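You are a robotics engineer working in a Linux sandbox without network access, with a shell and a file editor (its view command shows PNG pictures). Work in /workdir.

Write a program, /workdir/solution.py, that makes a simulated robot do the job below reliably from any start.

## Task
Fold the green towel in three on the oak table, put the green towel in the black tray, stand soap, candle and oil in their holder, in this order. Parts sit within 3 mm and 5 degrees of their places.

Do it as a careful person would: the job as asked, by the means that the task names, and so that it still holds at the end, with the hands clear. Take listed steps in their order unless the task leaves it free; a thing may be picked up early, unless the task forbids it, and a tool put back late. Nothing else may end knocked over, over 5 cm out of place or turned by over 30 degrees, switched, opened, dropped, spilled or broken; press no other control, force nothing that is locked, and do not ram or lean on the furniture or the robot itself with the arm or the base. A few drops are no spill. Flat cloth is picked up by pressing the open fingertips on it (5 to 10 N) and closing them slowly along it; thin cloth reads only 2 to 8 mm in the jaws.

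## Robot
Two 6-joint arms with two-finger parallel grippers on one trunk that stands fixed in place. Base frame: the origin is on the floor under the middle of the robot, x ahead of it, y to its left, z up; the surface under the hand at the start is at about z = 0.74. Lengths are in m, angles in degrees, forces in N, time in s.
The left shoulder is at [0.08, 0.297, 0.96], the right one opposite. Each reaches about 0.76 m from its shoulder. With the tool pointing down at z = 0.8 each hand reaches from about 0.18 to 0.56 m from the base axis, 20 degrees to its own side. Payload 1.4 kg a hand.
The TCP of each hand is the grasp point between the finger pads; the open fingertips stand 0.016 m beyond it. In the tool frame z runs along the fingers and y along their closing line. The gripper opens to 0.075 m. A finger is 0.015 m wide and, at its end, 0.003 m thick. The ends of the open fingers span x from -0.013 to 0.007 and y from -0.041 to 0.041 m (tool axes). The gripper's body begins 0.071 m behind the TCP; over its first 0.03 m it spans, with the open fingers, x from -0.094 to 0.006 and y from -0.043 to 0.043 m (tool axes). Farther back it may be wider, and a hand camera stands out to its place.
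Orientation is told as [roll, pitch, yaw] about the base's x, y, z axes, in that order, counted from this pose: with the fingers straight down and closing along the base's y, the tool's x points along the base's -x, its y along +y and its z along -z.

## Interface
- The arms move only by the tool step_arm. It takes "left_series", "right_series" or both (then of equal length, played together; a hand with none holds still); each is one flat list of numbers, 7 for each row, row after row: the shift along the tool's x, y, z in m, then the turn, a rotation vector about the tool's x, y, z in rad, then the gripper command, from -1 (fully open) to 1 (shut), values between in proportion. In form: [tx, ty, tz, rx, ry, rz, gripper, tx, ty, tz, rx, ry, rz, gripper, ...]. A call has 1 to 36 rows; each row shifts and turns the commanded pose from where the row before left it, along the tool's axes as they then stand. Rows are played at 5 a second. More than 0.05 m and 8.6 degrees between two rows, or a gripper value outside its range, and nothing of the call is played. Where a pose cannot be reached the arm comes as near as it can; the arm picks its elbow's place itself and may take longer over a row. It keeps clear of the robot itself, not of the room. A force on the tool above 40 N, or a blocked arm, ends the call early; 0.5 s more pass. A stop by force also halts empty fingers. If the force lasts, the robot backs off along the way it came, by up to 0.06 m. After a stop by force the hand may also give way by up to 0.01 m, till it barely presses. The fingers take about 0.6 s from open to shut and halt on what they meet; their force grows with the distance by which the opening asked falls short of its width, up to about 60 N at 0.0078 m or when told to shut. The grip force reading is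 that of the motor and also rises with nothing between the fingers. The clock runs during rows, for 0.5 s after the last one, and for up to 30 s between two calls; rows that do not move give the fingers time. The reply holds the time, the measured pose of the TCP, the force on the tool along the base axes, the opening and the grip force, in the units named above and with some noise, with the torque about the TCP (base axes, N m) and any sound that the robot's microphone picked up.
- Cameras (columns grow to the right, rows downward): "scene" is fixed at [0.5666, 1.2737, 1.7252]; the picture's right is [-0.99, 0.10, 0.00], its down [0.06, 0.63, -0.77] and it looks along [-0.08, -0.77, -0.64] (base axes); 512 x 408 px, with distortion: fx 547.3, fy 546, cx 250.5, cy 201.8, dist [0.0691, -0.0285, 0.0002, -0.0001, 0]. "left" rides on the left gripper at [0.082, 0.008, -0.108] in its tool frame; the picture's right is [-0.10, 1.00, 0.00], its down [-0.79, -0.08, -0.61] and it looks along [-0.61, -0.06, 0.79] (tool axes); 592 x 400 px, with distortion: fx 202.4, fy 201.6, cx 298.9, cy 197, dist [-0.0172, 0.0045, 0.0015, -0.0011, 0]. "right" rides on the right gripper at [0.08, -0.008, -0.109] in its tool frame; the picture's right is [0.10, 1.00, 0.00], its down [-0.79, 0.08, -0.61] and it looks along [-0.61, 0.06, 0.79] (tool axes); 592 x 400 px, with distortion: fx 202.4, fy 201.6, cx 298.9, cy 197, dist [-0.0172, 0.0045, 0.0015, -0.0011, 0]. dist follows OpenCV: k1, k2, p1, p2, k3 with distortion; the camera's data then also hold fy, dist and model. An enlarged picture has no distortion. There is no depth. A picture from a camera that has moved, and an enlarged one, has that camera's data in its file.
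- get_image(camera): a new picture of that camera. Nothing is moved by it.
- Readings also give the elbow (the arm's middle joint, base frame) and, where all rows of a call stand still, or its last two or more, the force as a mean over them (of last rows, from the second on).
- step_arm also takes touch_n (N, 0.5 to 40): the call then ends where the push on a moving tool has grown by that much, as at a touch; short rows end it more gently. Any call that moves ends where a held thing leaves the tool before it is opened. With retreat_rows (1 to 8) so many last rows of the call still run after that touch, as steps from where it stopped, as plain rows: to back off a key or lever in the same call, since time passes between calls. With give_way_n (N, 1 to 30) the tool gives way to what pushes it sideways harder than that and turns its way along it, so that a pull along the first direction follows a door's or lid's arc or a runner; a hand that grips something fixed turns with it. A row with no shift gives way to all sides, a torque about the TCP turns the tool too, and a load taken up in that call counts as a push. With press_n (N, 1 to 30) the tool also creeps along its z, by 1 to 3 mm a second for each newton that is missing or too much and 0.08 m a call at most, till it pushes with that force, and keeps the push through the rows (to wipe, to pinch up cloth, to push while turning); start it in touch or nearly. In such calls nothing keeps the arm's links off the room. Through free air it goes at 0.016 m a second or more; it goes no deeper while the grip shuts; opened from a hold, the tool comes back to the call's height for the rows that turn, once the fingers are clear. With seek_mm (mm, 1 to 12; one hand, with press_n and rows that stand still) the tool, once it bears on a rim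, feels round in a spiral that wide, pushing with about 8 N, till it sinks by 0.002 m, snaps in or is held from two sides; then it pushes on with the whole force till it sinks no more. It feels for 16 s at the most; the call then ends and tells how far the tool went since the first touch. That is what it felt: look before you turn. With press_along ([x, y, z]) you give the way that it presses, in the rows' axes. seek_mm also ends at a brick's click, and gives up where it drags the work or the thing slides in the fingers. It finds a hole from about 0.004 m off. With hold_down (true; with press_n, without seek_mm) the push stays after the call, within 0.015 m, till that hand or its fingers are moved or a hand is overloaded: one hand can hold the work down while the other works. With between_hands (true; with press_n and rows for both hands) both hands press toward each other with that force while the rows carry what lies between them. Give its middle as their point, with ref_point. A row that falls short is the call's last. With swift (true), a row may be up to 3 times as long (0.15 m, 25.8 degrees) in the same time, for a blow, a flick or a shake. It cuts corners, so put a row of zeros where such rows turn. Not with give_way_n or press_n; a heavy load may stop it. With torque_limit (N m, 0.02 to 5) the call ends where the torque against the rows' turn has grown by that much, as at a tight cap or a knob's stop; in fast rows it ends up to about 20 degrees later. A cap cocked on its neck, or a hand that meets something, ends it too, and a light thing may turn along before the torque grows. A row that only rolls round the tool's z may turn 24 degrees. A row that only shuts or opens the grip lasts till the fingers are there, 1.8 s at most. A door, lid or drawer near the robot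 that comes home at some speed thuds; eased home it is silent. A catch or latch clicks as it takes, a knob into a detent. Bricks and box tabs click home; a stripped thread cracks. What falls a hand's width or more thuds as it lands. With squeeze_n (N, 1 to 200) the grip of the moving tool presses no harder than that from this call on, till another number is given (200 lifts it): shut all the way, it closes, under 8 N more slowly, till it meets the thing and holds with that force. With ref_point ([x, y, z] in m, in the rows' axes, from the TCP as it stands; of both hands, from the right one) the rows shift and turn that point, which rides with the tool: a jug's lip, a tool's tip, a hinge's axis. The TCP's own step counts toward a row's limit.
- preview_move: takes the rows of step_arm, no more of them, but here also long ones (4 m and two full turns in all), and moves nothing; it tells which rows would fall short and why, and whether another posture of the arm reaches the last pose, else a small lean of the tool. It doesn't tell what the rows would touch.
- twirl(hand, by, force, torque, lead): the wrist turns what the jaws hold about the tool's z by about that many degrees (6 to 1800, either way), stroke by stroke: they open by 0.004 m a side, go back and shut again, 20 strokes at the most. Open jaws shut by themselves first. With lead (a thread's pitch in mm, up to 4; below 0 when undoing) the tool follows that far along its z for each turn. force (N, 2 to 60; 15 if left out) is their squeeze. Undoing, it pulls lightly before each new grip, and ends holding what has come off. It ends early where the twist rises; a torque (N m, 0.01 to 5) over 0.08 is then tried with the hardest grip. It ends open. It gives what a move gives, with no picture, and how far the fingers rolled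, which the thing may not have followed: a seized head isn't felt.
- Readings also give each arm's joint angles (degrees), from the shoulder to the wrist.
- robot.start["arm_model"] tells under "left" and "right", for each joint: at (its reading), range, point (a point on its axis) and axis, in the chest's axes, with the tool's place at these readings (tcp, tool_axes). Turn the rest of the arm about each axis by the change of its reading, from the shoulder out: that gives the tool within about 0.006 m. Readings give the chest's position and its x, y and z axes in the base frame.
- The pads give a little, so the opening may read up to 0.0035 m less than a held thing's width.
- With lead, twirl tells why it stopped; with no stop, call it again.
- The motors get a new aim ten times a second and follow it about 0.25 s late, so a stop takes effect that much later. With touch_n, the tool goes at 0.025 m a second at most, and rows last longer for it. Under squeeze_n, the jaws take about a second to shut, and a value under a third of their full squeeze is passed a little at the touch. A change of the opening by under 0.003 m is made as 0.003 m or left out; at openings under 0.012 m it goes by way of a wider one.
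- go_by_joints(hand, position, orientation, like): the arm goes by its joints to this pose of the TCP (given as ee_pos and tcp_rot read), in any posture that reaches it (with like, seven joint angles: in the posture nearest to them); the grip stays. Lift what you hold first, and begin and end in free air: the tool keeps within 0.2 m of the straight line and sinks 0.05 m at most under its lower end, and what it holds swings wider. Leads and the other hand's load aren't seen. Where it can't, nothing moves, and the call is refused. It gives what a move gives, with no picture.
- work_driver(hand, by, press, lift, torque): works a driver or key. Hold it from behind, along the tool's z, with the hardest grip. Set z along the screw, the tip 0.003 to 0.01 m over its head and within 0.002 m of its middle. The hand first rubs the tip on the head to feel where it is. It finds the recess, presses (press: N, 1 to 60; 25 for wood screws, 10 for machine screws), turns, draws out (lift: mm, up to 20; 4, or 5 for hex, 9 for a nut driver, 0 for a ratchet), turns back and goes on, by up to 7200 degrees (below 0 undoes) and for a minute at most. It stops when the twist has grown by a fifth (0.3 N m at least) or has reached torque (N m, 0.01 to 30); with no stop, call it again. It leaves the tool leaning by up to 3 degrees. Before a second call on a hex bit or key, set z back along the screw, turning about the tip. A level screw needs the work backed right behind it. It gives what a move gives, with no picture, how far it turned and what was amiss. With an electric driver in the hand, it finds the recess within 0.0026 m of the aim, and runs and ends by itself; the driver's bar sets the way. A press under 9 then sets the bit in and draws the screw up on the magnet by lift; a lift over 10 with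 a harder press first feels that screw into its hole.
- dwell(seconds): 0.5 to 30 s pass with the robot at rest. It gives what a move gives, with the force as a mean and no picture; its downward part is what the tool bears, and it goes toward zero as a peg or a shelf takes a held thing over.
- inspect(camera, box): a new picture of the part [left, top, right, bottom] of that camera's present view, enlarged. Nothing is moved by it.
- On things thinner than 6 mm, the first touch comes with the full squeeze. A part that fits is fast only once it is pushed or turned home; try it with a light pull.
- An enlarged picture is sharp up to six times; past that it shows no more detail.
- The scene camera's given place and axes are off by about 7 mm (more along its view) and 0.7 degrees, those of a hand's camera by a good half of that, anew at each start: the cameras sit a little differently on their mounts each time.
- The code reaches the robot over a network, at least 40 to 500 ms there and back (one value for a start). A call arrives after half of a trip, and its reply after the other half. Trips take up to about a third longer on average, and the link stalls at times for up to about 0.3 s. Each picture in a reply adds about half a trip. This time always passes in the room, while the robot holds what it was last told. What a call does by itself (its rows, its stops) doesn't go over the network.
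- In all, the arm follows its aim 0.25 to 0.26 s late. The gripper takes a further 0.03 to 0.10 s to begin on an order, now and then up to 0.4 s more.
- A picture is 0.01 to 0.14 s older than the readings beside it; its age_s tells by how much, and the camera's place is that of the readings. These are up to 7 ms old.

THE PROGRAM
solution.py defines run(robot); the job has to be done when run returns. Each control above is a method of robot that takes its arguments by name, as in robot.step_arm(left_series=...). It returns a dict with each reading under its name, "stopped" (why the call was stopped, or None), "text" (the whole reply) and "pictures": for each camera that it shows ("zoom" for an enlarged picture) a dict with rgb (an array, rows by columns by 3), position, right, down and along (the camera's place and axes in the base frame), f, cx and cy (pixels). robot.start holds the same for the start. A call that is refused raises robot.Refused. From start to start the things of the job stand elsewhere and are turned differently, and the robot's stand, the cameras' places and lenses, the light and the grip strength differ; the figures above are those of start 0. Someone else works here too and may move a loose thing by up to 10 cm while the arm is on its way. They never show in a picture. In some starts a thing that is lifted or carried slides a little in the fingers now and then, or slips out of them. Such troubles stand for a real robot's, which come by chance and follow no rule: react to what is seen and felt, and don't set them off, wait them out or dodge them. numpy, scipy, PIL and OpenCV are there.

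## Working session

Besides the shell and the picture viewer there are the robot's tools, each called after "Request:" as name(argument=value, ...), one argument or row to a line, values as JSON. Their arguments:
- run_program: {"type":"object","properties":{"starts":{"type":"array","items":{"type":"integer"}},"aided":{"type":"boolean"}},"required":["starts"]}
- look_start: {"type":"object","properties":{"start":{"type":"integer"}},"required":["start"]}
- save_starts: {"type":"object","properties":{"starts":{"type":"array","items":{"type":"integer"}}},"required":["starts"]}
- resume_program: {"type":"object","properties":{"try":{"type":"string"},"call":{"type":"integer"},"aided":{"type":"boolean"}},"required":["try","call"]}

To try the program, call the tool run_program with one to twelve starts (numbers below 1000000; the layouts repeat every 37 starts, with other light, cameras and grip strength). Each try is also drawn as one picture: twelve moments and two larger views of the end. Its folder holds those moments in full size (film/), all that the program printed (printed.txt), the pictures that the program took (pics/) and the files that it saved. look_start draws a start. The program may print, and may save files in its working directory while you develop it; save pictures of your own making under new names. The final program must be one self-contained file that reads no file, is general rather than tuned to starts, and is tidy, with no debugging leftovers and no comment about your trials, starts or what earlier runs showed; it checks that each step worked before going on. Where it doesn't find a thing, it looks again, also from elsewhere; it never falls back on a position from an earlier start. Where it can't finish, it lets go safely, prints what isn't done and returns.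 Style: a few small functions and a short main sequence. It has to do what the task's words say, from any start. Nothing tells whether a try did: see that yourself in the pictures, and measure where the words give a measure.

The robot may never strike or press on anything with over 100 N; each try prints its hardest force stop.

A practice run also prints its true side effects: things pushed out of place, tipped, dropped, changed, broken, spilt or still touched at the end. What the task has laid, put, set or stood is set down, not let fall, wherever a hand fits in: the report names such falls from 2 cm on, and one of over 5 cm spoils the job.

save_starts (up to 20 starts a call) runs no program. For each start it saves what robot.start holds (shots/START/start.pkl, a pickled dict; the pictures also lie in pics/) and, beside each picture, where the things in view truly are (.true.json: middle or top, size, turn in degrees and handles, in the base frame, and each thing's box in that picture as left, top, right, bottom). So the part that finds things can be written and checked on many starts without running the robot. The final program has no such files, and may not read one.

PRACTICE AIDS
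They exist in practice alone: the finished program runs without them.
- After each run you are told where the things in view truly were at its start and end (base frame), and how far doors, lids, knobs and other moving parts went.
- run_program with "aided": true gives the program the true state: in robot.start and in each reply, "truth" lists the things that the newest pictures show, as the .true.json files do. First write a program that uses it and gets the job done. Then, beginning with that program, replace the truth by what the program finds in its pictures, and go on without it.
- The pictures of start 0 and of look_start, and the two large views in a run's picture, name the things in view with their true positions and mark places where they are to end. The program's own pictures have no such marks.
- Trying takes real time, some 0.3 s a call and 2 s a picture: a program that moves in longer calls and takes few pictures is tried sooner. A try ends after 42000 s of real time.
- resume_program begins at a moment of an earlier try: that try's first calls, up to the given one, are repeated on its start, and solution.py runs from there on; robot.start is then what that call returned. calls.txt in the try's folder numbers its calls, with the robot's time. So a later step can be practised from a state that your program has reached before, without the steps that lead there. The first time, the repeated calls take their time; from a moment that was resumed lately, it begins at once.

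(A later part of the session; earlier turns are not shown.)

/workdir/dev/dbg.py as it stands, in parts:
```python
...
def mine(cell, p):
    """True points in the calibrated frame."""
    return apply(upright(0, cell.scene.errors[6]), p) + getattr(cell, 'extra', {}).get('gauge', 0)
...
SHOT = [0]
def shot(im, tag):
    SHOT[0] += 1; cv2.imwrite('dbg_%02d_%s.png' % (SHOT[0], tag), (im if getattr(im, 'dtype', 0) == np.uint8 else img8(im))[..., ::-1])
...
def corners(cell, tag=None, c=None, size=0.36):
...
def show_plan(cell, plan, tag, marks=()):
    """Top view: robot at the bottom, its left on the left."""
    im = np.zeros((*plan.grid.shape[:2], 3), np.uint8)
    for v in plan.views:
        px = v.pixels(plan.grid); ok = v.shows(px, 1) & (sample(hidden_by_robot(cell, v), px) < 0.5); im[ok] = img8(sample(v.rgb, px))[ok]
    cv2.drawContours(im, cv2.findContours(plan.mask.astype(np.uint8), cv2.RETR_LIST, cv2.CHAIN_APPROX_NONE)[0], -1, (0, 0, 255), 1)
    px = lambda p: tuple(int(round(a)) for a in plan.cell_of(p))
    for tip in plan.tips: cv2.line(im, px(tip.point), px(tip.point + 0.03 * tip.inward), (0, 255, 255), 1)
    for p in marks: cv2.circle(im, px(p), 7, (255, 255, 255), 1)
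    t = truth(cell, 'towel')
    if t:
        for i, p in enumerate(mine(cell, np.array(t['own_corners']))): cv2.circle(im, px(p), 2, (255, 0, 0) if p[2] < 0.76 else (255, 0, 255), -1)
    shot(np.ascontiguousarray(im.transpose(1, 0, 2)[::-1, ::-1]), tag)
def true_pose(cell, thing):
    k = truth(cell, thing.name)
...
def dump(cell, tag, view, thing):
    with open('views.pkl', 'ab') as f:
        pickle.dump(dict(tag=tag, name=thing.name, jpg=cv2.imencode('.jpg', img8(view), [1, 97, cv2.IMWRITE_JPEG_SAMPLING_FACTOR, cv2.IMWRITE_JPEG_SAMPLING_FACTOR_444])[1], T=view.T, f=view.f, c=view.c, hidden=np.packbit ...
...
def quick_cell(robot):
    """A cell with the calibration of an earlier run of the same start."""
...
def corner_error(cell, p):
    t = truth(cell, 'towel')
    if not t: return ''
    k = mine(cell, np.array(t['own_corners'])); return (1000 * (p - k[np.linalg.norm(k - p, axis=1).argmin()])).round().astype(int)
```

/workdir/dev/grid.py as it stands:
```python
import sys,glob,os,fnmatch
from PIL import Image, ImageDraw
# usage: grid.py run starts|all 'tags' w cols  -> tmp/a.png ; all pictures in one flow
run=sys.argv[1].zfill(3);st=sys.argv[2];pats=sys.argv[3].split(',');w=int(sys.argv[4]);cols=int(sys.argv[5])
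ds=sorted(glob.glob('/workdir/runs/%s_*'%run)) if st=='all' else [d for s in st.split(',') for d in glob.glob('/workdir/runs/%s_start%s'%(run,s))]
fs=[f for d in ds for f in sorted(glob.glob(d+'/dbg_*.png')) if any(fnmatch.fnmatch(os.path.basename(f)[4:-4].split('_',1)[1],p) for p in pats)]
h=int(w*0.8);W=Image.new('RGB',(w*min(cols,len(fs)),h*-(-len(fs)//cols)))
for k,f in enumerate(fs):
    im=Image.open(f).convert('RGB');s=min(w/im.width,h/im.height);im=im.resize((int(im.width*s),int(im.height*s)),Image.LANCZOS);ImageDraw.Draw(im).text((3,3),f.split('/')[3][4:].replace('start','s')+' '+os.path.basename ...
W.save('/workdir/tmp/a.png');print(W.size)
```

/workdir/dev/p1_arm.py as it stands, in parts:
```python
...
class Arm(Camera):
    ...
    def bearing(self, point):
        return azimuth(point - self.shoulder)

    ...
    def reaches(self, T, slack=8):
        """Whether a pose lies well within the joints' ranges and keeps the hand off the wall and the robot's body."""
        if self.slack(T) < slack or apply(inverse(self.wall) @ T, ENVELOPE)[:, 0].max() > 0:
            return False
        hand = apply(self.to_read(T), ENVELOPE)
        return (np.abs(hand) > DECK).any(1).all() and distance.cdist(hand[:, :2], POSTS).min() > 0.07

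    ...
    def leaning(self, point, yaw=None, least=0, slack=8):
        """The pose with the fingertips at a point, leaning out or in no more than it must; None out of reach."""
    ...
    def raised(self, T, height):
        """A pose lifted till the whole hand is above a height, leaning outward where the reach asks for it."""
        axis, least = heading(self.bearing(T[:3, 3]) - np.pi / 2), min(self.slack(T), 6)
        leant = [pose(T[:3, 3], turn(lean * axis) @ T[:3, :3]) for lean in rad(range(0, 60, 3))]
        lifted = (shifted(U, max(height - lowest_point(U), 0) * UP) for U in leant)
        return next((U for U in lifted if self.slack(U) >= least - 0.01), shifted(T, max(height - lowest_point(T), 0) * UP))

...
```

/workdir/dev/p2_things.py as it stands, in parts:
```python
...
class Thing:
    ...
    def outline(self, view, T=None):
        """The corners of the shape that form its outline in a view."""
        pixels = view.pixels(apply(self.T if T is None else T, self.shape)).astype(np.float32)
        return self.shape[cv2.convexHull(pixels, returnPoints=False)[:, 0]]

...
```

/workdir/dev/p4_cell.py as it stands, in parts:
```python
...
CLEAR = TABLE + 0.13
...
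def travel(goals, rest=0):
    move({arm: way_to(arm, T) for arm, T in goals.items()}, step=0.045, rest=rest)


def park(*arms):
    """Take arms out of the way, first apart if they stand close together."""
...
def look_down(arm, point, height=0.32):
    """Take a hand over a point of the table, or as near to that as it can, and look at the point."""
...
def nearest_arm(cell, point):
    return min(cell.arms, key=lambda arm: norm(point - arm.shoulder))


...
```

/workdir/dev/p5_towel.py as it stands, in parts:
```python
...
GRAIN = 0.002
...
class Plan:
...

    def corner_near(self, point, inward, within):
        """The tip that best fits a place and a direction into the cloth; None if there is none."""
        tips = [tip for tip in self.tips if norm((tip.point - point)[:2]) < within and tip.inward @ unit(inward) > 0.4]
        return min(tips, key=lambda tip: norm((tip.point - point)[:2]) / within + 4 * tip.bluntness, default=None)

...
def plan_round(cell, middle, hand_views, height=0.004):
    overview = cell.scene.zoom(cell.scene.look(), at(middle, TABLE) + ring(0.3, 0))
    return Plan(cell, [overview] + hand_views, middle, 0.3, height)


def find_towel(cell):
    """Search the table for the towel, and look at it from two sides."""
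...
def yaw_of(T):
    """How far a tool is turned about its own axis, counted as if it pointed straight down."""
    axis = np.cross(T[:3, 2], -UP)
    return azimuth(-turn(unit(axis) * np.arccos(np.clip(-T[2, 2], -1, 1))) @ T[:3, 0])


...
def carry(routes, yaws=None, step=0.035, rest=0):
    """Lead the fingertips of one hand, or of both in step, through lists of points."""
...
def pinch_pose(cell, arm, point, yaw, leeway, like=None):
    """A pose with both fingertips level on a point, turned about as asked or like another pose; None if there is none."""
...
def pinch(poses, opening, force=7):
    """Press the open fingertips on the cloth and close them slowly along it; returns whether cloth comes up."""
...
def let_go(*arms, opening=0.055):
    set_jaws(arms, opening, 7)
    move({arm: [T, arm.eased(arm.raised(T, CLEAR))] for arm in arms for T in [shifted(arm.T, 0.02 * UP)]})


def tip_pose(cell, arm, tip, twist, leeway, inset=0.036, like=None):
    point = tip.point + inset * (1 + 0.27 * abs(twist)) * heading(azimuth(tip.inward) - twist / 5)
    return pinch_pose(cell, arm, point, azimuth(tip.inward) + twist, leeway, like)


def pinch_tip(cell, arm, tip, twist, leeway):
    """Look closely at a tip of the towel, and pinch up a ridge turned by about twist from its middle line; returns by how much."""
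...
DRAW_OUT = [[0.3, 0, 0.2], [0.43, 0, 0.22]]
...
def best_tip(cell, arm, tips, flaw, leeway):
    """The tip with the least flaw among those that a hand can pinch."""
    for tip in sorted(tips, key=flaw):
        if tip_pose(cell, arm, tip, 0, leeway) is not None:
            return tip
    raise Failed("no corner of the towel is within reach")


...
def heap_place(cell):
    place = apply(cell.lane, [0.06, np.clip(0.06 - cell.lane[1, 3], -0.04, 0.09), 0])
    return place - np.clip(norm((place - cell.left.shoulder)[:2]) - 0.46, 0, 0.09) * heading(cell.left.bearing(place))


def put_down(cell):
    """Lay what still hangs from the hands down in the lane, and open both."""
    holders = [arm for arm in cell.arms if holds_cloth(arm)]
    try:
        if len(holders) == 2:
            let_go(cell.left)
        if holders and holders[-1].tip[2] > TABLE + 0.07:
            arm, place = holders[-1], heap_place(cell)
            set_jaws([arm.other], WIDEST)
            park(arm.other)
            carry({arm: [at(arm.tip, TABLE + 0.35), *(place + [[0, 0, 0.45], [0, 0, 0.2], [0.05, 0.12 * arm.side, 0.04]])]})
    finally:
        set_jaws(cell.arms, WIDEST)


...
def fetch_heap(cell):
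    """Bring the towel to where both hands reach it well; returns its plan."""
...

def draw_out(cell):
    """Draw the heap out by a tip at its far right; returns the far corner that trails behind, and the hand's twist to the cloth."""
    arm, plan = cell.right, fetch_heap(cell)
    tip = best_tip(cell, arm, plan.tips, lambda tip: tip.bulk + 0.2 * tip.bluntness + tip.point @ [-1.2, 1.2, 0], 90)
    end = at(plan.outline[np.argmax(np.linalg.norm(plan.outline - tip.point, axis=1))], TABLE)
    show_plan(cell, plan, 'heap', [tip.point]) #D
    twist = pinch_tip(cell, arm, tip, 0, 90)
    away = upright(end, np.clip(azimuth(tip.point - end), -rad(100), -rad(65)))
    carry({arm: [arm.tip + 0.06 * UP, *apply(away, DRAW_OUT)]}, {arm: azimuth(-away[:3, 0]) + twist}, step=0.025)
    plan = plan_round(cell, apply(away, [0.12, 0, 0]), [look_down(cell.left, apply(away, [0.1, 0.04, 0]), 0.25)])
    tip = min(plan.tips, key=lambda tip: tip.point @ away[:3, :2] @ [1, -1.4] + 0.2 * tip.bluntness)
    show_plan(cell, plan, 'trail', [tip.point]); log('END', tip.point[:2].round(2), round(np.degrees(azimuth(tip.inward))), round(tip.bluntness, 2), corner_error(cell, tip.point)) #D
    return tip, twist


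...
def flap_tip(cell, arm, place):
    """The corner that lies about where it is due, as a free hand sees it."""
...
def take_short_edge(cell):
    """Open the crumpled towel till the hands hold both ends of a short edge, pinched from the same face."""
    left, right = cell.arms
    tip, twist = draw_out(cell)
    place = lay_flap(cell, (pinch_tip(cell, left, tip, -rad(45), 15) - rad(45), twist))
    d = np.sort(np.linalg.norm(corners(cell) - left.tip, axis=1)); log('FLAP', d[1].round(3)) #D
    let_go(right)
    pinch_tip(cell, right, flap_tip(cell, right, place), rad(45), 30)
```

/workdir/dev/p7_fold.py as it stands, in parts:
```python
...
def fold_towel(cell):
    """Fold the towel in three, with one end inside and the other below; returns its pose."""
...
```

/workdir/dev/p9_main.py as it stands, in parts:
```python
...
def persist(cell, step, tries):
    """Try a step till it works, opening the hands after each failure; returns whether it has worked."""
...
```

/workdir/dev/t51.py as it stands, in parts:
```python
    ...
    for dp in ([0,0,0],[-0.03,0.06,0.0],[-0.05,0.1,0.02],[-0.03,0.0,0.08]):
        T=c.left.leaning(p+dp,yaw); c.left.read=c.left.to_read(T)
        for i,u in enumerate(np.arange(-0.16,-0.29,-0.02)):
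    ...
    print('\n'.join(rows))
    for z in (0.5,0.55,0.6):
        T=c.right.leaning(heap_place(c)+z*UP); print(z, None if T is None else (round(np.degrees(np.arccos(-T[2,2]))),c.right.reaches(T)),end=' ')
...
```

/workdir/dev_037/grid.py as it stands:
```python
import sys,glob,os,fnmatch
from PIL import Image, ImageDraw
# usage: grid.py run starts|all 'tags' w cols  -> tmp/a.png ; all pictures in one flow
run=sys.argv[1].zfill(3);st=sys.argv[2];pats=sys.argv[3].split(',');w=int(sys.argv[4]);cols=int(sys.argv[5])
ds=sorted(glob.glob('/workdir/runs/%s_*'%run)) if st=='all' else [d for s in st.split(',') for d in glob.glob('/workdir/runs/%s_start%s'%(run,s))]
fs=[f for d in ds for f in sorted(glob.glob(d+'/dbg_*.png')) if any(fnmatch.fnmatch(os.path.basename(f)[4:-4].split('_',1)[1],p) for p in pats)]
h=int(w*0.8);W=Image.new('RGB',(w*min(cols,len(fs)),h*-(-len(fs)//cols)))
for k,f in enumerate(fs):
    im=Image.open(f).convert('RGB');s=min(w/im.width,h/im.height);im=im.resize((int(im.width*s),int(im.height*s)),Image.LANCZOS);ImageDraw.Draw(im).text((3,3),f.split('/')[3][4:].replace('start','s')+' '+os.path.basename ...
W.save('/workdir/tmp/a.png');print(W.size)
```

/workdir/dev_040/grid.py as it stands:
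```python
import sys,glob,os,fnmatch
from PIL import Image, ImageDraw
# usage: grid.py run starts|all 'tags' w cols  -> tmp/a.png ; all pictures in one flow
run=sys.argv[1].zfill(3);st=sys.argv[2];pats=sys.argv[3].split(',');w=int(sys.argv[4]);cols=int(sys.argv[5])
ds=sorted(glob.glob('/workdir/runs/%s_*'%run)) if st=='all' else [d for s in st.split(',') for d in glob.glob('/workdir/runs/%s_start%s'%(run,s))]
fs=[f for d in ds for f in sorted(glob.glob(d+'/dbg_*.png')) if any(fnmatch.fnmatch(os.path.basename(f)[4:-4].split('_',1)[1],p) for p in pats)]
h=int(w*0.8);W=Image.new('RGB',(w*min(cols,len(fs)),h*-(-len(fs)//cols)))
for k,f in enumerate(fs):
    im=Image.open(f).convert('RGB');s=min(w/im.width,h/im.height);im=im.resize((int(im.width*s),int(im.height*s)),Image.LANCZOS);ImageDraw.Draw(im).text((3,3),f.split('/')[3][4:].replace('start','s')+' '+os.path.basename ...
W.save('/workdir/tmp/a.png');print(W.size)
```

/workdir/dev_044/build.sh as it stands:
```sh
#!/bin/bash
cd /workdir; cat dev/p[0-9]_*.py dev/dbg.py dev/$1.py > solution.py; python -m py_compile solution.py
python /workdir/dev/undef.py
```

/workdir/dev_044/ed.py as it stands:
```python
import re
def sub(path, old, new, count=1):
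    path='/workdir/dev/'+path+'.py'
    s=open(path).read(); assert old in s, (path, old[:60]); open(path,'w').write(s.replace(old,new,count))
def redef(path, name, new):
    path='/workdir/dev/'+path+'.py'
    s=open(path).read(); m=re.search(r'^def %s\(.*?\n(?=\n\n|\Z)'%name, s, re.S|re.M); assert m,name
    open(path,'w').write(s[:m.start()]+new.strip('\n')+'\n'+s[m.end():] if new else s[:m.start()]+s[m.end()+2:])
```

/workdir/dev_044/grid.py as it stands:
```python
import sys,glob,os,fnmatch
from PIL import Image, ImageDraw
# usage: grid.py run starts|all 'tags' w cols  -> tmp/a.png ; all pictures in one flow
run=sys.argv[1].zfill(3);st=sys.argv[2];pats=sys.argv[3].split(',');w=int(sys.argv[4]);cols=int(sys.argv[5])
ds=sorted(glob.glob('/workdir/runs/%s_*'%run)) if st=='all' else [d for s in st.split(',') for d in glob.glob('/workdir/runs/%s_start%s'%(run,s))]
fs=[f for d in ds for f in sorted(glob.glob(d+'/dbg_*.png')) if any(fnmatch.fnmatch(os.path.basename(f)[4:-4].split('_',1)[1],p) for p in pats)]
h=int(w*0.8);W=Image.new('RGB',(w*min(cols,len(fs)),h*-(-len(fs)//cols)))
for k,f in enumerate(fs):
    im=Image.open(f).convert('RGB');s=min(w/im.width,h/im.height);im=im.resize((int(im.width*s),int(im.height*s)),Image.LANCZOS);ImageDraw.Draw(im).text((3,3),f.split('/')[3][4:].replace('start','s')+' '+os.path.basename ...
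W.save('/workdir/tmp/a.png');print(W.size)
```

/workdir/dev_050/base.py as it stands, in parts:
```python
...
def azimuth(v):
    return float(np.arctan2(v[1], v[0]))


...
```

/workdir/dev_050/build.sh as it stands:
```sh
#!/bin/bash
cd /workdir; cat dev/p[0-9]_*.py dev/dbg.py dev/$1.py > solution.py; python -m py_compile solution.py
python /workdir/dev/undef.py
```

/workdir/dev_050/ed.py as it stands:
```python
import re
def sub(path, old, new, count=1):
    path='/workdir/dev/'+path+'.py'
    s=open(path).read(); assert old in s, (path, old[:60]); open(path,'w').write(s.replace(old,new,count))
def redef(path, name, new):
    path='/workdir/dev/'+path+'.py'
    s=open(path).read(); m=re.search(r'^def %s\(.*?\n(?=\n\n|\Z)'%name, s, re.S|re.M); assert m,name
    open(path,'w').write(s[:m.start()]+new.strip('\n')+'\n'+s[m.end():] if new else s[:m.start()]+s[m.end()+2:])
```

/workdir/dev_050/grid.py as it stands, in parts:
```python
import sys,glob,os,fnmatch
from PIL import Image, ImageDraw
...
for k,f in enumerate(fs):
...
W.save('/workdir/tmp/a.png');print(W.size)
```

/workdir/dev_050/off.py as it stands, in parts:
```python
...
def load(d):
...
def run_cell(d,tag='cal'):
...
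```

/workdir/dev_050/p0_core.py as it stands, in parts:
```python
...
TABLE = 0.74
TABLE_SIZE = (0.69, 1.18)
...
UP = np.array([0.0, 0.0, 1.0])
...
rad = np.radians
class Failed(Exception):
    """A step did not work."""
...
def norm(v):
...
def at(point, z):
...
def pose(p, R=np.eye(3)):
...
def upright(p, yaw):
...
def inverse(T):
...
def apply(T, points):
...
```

View /workdir/tmp/a.png

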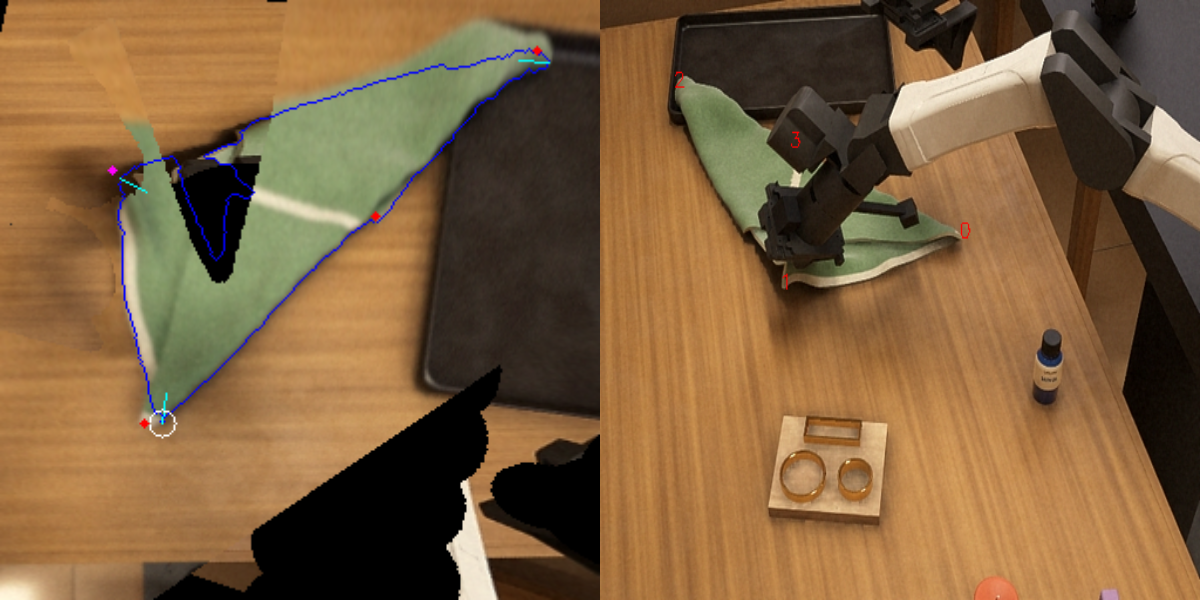

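```bash
cd /workdir; sed -i 's/for dp in .*/for dp,dy in (([0,0,0.015],-30),([0,0,0.015],-60),([-0.01,0.03,0.015],-45),([-0.02,0.05,0.015],-60)):/; s/leaning(p+dp,yaw)/leaning(p+dp,yaw+rad(dy))/; s/,.056_start416.,.056_start415.//; s/for z in (0.5,0.55,0.6)/for z in ()/' dev/t51.py; python dev/t51.py; grep HANG runs/056_start410/log.txt;  python dev/grid.py 56 410 'diag,hang,hang2,fail' 300 6
```

```text
056_start410 [ 0.35 -0.09] [ 0.6   -0.04   0.775] heap [0.409 0.001 0.74 ]
..1000000000000   221000000000000   110000000000000   110000000000000   
.10000000000000   110000000000000   100000000000000   000000000000000   
000000000000000   100000000000000   000000000000000   000000000000000   
000000000000000   000000000000000   000000000000000   000000000000000   
000000000000000   000000000000000   000000000000000   000000000000000   
000000000000001   000000000000001   000000000000001   000000000000001   
000000000000012   000000000000012   000000000000012   000000000000012   

056_start418 [ 0.33 -0.06] [ 0.58  -0.01   0.775] heap [0.39 0.03 0.74]
...210000000000   ...220000000000   210000000000000   110000000000000   
...100000000000   111000000000000   100000000000000   100000000000000   
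.10000000000000   110000000000000   000000000000000   000000000000000   
000000000000000   000000000000000   000000000000000   000000000000000   
000000000000000   000000000000000   000000000000000   000000000000000   
000000000000000   000000000000000   000000000000000   000000000000000   
000000000000000   000000000000000   000000000000000   000000000000000   

056_start412 [ 0.3  -0.26] [ 0.503 -0.162  0.775] heap [ 0.312 -0.094  0.74 ]
220000000000000   000000000000000   000000000000000   000000000000000   
100000000000000   000000000000000   000000000000000   000000000000000   
100000000000000   100000000000000   000000000000000   000000000000000   
100000000000000   100000000000000   000000000000000   000000000000000   
000000000000000   100000000000000   000000000000000   000000000000000   
000000000000000   100000000000000   000000000000000   000000000000000   
000000000000000   000000000000000   000000000000000   000000000000000   

HANG [[253, 142, 59], [197, -74, 10], [169, 129, 468], [169, -154, 491]]
HANG [[15, 12, 121], [17, -140, 217], [-2, 150, 226], [12, -99, 355]]
HANG [[-33, 6, 99], [19, -137, 213], [-12, 148, 222], [12, -99, 352]]
HANG [[-43, -2, 98], [16, -140, 212], [-13, 147, 221], [10, -100, 351]]
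HANG [[128, 165, 84], [186, -115, 51], [158, 116, 459], [167, -139, 476]]
(1800, 720)
```

View /workdir/tmp/a.png

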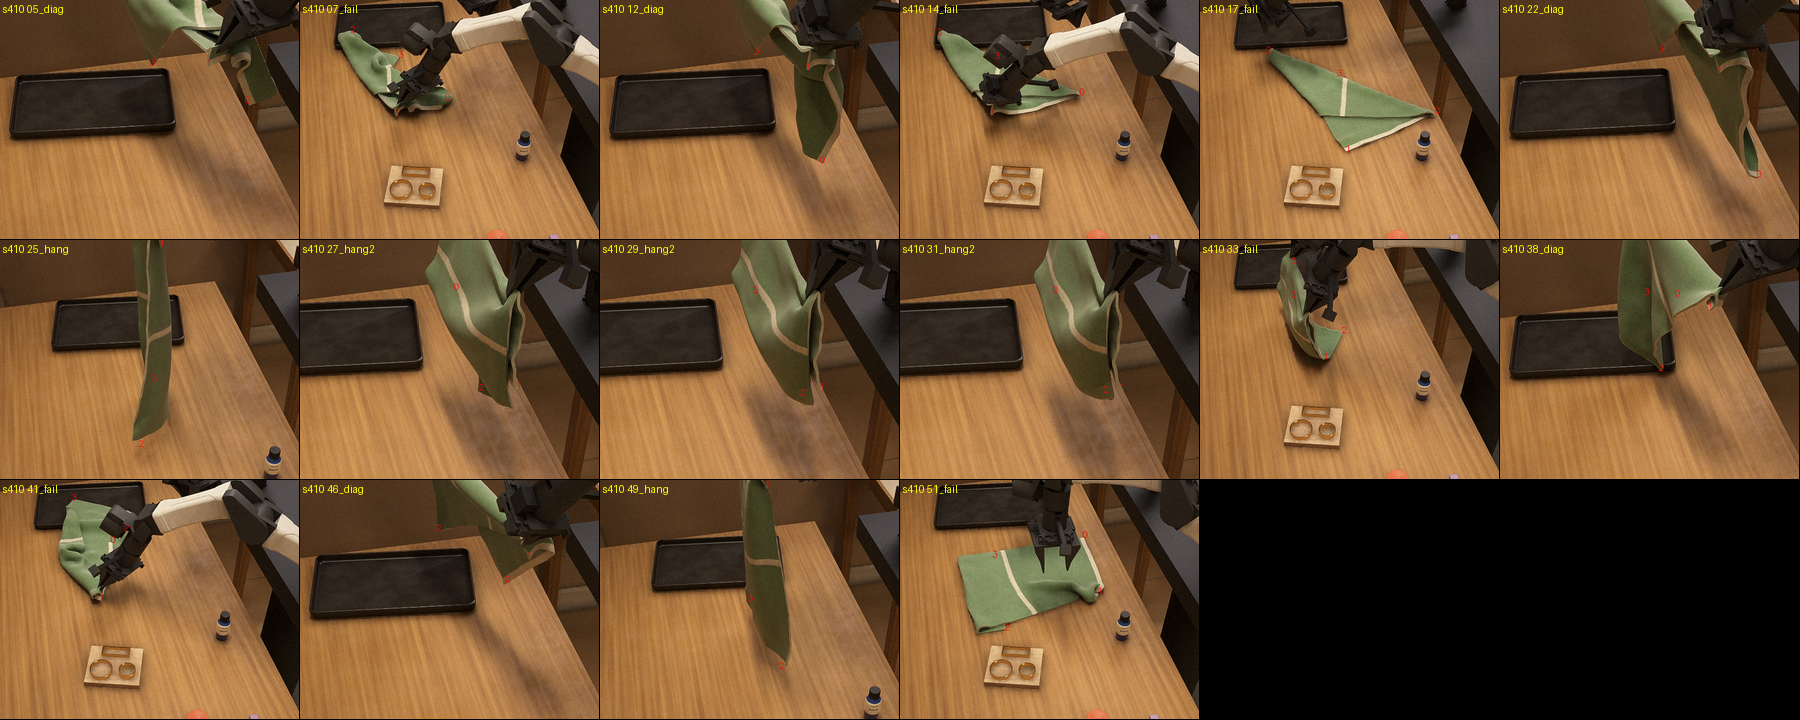

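```bash
cd /workdir; cp -r dev dev_056; cd dev; python - <<'EOF'
from ed import *
sub('p5_towel','''    def corner_near(self''','''    def hem_beside(self, tip):
        """About one if the hem runs from a tip along its right side, as seen from outside, minus one along its left; else zero."""
        points = apply(inverse(upright(tip.point, azimuth(tip.inward))), self.grid[self.cream])
        return -np.sign(points[np.linalg.norm(points, axis=1) < 0.045, 1]).sum() * GRAIN ** 2 / 0.0004

    def corner_near(self''')
redef('p5_towel','draw_out','''
def trailing_corner(cell, away):
    """The corner at the trailing end of the towel that has the hem on its near side; None if the left hand can pinch none."""
    plan = plan_round(cell, apply(away, [0.12, 0, 0]), [look_down(cell.left, apply(away, [0.1, 0.04, 0]), 0.25)])
    tips = [tip for tip in plan.tips if plan.hem_beside(tip) > 0.35 and norm((tip.point - cell.right.tip)[:2]) > 0.2
            and tip_pose(cell, cell.left, tip, -rad(45), 30) is not None]
    tip = min(tips, key=lambda tip: tip.point @ away[:3, :2] @ [1, -1.4] + 0.2 * tip.bluntness, default=None)
    show_plan(cell, plan, 'trail', [tip.point] if tip else []); log('END', *([tip.point[:2].round(2), round(np.degrees(azimuth(tip.inward))), round(tip.bluntness, 2), round(plan.hem_beside(tip), 2), corner_error(cell, tip.point)] if tip else ['none'])) #D
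    return tip


def draw_out(cell):
    """Draw the heap out by a tip at its far right, till a corner trails behind; returns that, and the hand's twist to the cloth."""
    arm, plan = cell.right, fetch_heap(cell)
    tip = best_tip(cell, arm, plan.tips, lambda tip: tip.bulk + 0.2 * tip.bluntness + tip.point @ [-1.2, 1.2, 0], 90)
    end = at(plan.outline[np.argmax(np.linalg.norm(plan.outline - tip.point, axis=1))], TABLE)
    show_plan(cell, plan, 'heap', [tip.point]) #D
    twist = pinch_tip(cell, arm, tip, 0, 90)
    away = upright(end, np.clip(azimuth(tip.point - end), -rad(100), -rad(65)))
    carry({arm: [arm.tip + 0.06 * UP, *apply(away, DRAW_OUT)]}, {arm: azimuth(-away[:3, 0]) + twist}, step=0.025)
    tip, away = trailing_corner(cell, away), upright(heap_place(cell) + [0.04, 0, 0], -rad(85))
    for side in (1, -1):
        if tip is None:
            park(cell.left)
            carry({arm: apply(away, np.multiply(LAY_ANEW, [1, side, 1]))}, {arm: azimuth(-away[:3, 0]) + twist}, step=0.025)
            tip = trailing_corner(cell, away)
    if tip is None:
        raise Failed("no corner of the towel trails behind")
    return tip, twist
''')
sub('p5_towel','''FLAPS = ''','''LAY_ANEW = [[0.2, 0, 0.45], [0.04, -0.04, 0.58], [0, -0.05, 0.57], [0.06, 0.06, 0.4], [0.28, 0.02, 0.2], [0.38, 0, 0.2]]
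FLAPS = ''')
sub('p5_towel','''*(place + [[0, 0, 0.45], [0, 0, 0.2], [0.05, 0.12 * arm.side, 0.04]])]})''','''*(place + [[0.04, -0.1, 0.5], [0, 0, 0.3], [-0.02, 0.05, 0.04]])]})''')
sub('p5_towel','''    pinch_tip(cell, right, flap_tip(cell, right, place), rad(45), 30)
''','''    tip = flap_tip(cell, right, place)
    if tip_pose(cell, right, tip, rad(45), 15, 0.05) is None:
        carry({left: [left.tip + [-0.01, 0.03, 0]]}, {left: yaw_of(left.T) - rad(45)})
        log('TURNED') #D
    pinch_tip(cell, right, tip, rad(45), 30)
''')
sub('dbg','''    shot(np.ascontiguousarray(im.transpose(1, 0, 2)[::-1, ::-1]), tag)
''','''    im = np.ascontiguousarray(im.transpose(1, 0, 2)[::-1, ::-1])
    for tip in plan.tips: cv2.putText(im, '%d' % (10 * plan.hem_beside(tip)), tuple(len(im) - np.array(px(tip.point - 0.025 * tip.inward))[::-1] - [8, -4]), 0, 0.45, (255, 255, 255), 1)
    shot(im, tag)
    if tag in ('heap', 'trail', 'flaps', 'close'):
        with open('plans.pkl', 'ab') as f: pickle.dump(dict(tag=tag, n=SHOT[0], mid=plan.grid.mean((0, 1)), masks=np.packbits([plan.mask, plan.cream, plan.unseen, plan.wood], axis=-1), loop=plan.loop, marks=marks, hands=[a.tip for a in cell.arms], k=mine(cell, np.array(t['own_corners'])) if t else None), f)
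''')
EOF
cat > x23.py <<'E'
def crumple(cell, rng):
    plan = find_towel(cell); pts = plan.grid[ndimage.binary_erosion(plan.mask, iterations=12)]
    for _ in range(50):
        p = pts[rng.integers(len(pts))]; arm = nearest_arm(cell, p); park(arm.other)
        T = pinch_pose(cell, arm, p + 0.01 * UP, rng.uniform(0, 3.14), 30)
        if T is not None: break
    travel({arm: arm.raised(T, CLEAR)}); pinch({arm: T}, 0.05)
    place = heap_place(cell); d = rng.uniform(-0.06, 0.06, 2)
    carry({arm: [at(arm.tip, TABLE + 0.25), *(place + [[*(-d), 0.35], [*d, 0.05]])]}, {arm: arm.bearing(place) + rng.uniform(-1.5, 1.5)})
    let_go(arm); log('CRUMPLE')
def experiment(robot):
    cell = quick_cell(robot); rng = np.random.default_rng(int(1e6 * cell.scene.first[0, 3]) + SEED)
    persist(cell, clear_lane, 4)
    def step(cell, again):
        try: fold_towel(cell)
        except Failed:
            log('TROUBLE', sys.exc_info()[1]); corners(cell, 'fail', [0.45, 0, 0.8], 0.5); put_down(cell); raise
    for i in range(7):
        log('TRY', i)
        if persist(cell, step, 1):
            log('GOOD')
            if i < 6: persist(cell, lambda cell, again: crumple(cell, rng), 2)
    park(*cell.arms)
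SEED = 0
E
cd ..; dev/build.sh x23; python - <<'E'
exec(open('/workdir/dev/off.py').read())
def log(*a): pass
for run in sorted(glob.glob('/workdir/runs/05[06]_start*')):
    c=run_cell(run,'clear'); c.lane=pickle.load(open(run+'/state_clear.pkl','rb'))['lane']
    c.left.wall = c.right.wall = c.table.T @ pose([TABLE_SIZE[0] / 2, 0, 0])
    away=upright(heap_place(c) + [0.04, 0, 0], -rad(85))
    f=lambda a,p:(lambda T:'--' if T is None else '%d%s'%(np.degrees(np.arccos(-T[2,2])),'' if a.reaches(T) else '!'))(a.leaning(p))
    print(run[-12:],heap_place(c)[:2],[f(c.right,p) for s in (1,-1) for p in apply(away,np.multiply(LAY_ANEW,[1,s,1]))[:4]],[f(a,heap_place(c)+[0.04,-0.1,0.5]) for a in c.arms])
E
```

```text
050_start200 [0.39 0.04] ['48', '78', '78', '54', '48', '84', '86', '38'] ['70', '62']
050_start201 [0.39 0.04] ['48', '78', '78', '54', '48', '86', '86', '40'] ['70', '62']
050_start204 [0.39 0.06] ['50', '80', '80', '54', '50', '86', '88', '40'] ['68', '62']
050_start207 [0.41 0.05] ['52', '80', '80', '55', '52', '88', '90', '42'] ['72', '64']
050_start208 [ 0.312 -0.104] ['44', '70', '68', '36', '44', '74', '72', '36'] ['77', '53']
050_start209 [0.39 0.06] ['50', '80', '80', '54', '50', '86', '88', '40'] ['68', '64']
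050_start302 [0.44 0.05] ['53', '82', '82', '59', '53', '90', '94', '46'] ['74', '66']
050_start303 [0.39 0.06] ['50', '80', '80', '54', '50', '86', '88', '40'] ['68', '64']
050_start304 [0.411 0.003] ['50', '78', '78', '52', '50', '84', '86', '38'] ['76', '62']
050_start305 [0.43 0.06] ['54', '82', '81', '59', '54', '90', '94', '44'] ['72', '66']
050_start306 [ 0.37  -0.039] ['44', '74', '72', '45', '44', '80', '80', '34'] ['76', '56']
s/050_start7 [0.39 0.06] ['50', '80', '80', '54', '50', '86', '88', '40'] ['68', '62']
056_start407 [0.41 0.06] ['52', '82', '82', '58', '52', '88', '89', '44'] ['70', '66']
056_start408 [0.39 0.05] ['48', '80', '78', '54', '48', '86', '88', '40'] ['70', '62']
056_start409 [0.39 0.04] ['48', '78', '78', '54', '48', '84', '86', '40'] ['70', '62']
056_start410 [0.409 0.001] ['50', '78', '78', '52', '50', '84', '86', '38'] ['76', '62']
056_start411 [ 0.34  -0.065] ['42', '71', '70', '40', '42', '76', '76', '34'] ['76', '54']
056_start412 [ 0.312 -0.094] ['42', '70', '68', '34', '42', '74', '74', '34'] ['78', '52']
056_start413 [0.45  0.056] ['56', '84', '84', '62', '56', '92', '94', '46'] ['74', '68']
056_start414 [0.39 0.06] ['50', '80', '80', '54', '50', '86', '88', '40'] ['68', '64']
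056_start415 [0.413 0.005] ['50', '78', '78', '53', '50', '84', '86', '38'] ['76', '62']
056_start416 [0.44 0.06] ['53', '83', '84', '62', '53', '92', '94', '46'] ['74', '68']
056_start417 [ 0.37  -0.039] ['44', '74', '72', '44', '44', '78', '80', '34'] ['76', '56']
056_start418 [0.39 0.03] ['48', '78', '78', '52', '48', '84', '86', '38'] ['72', '62']
```

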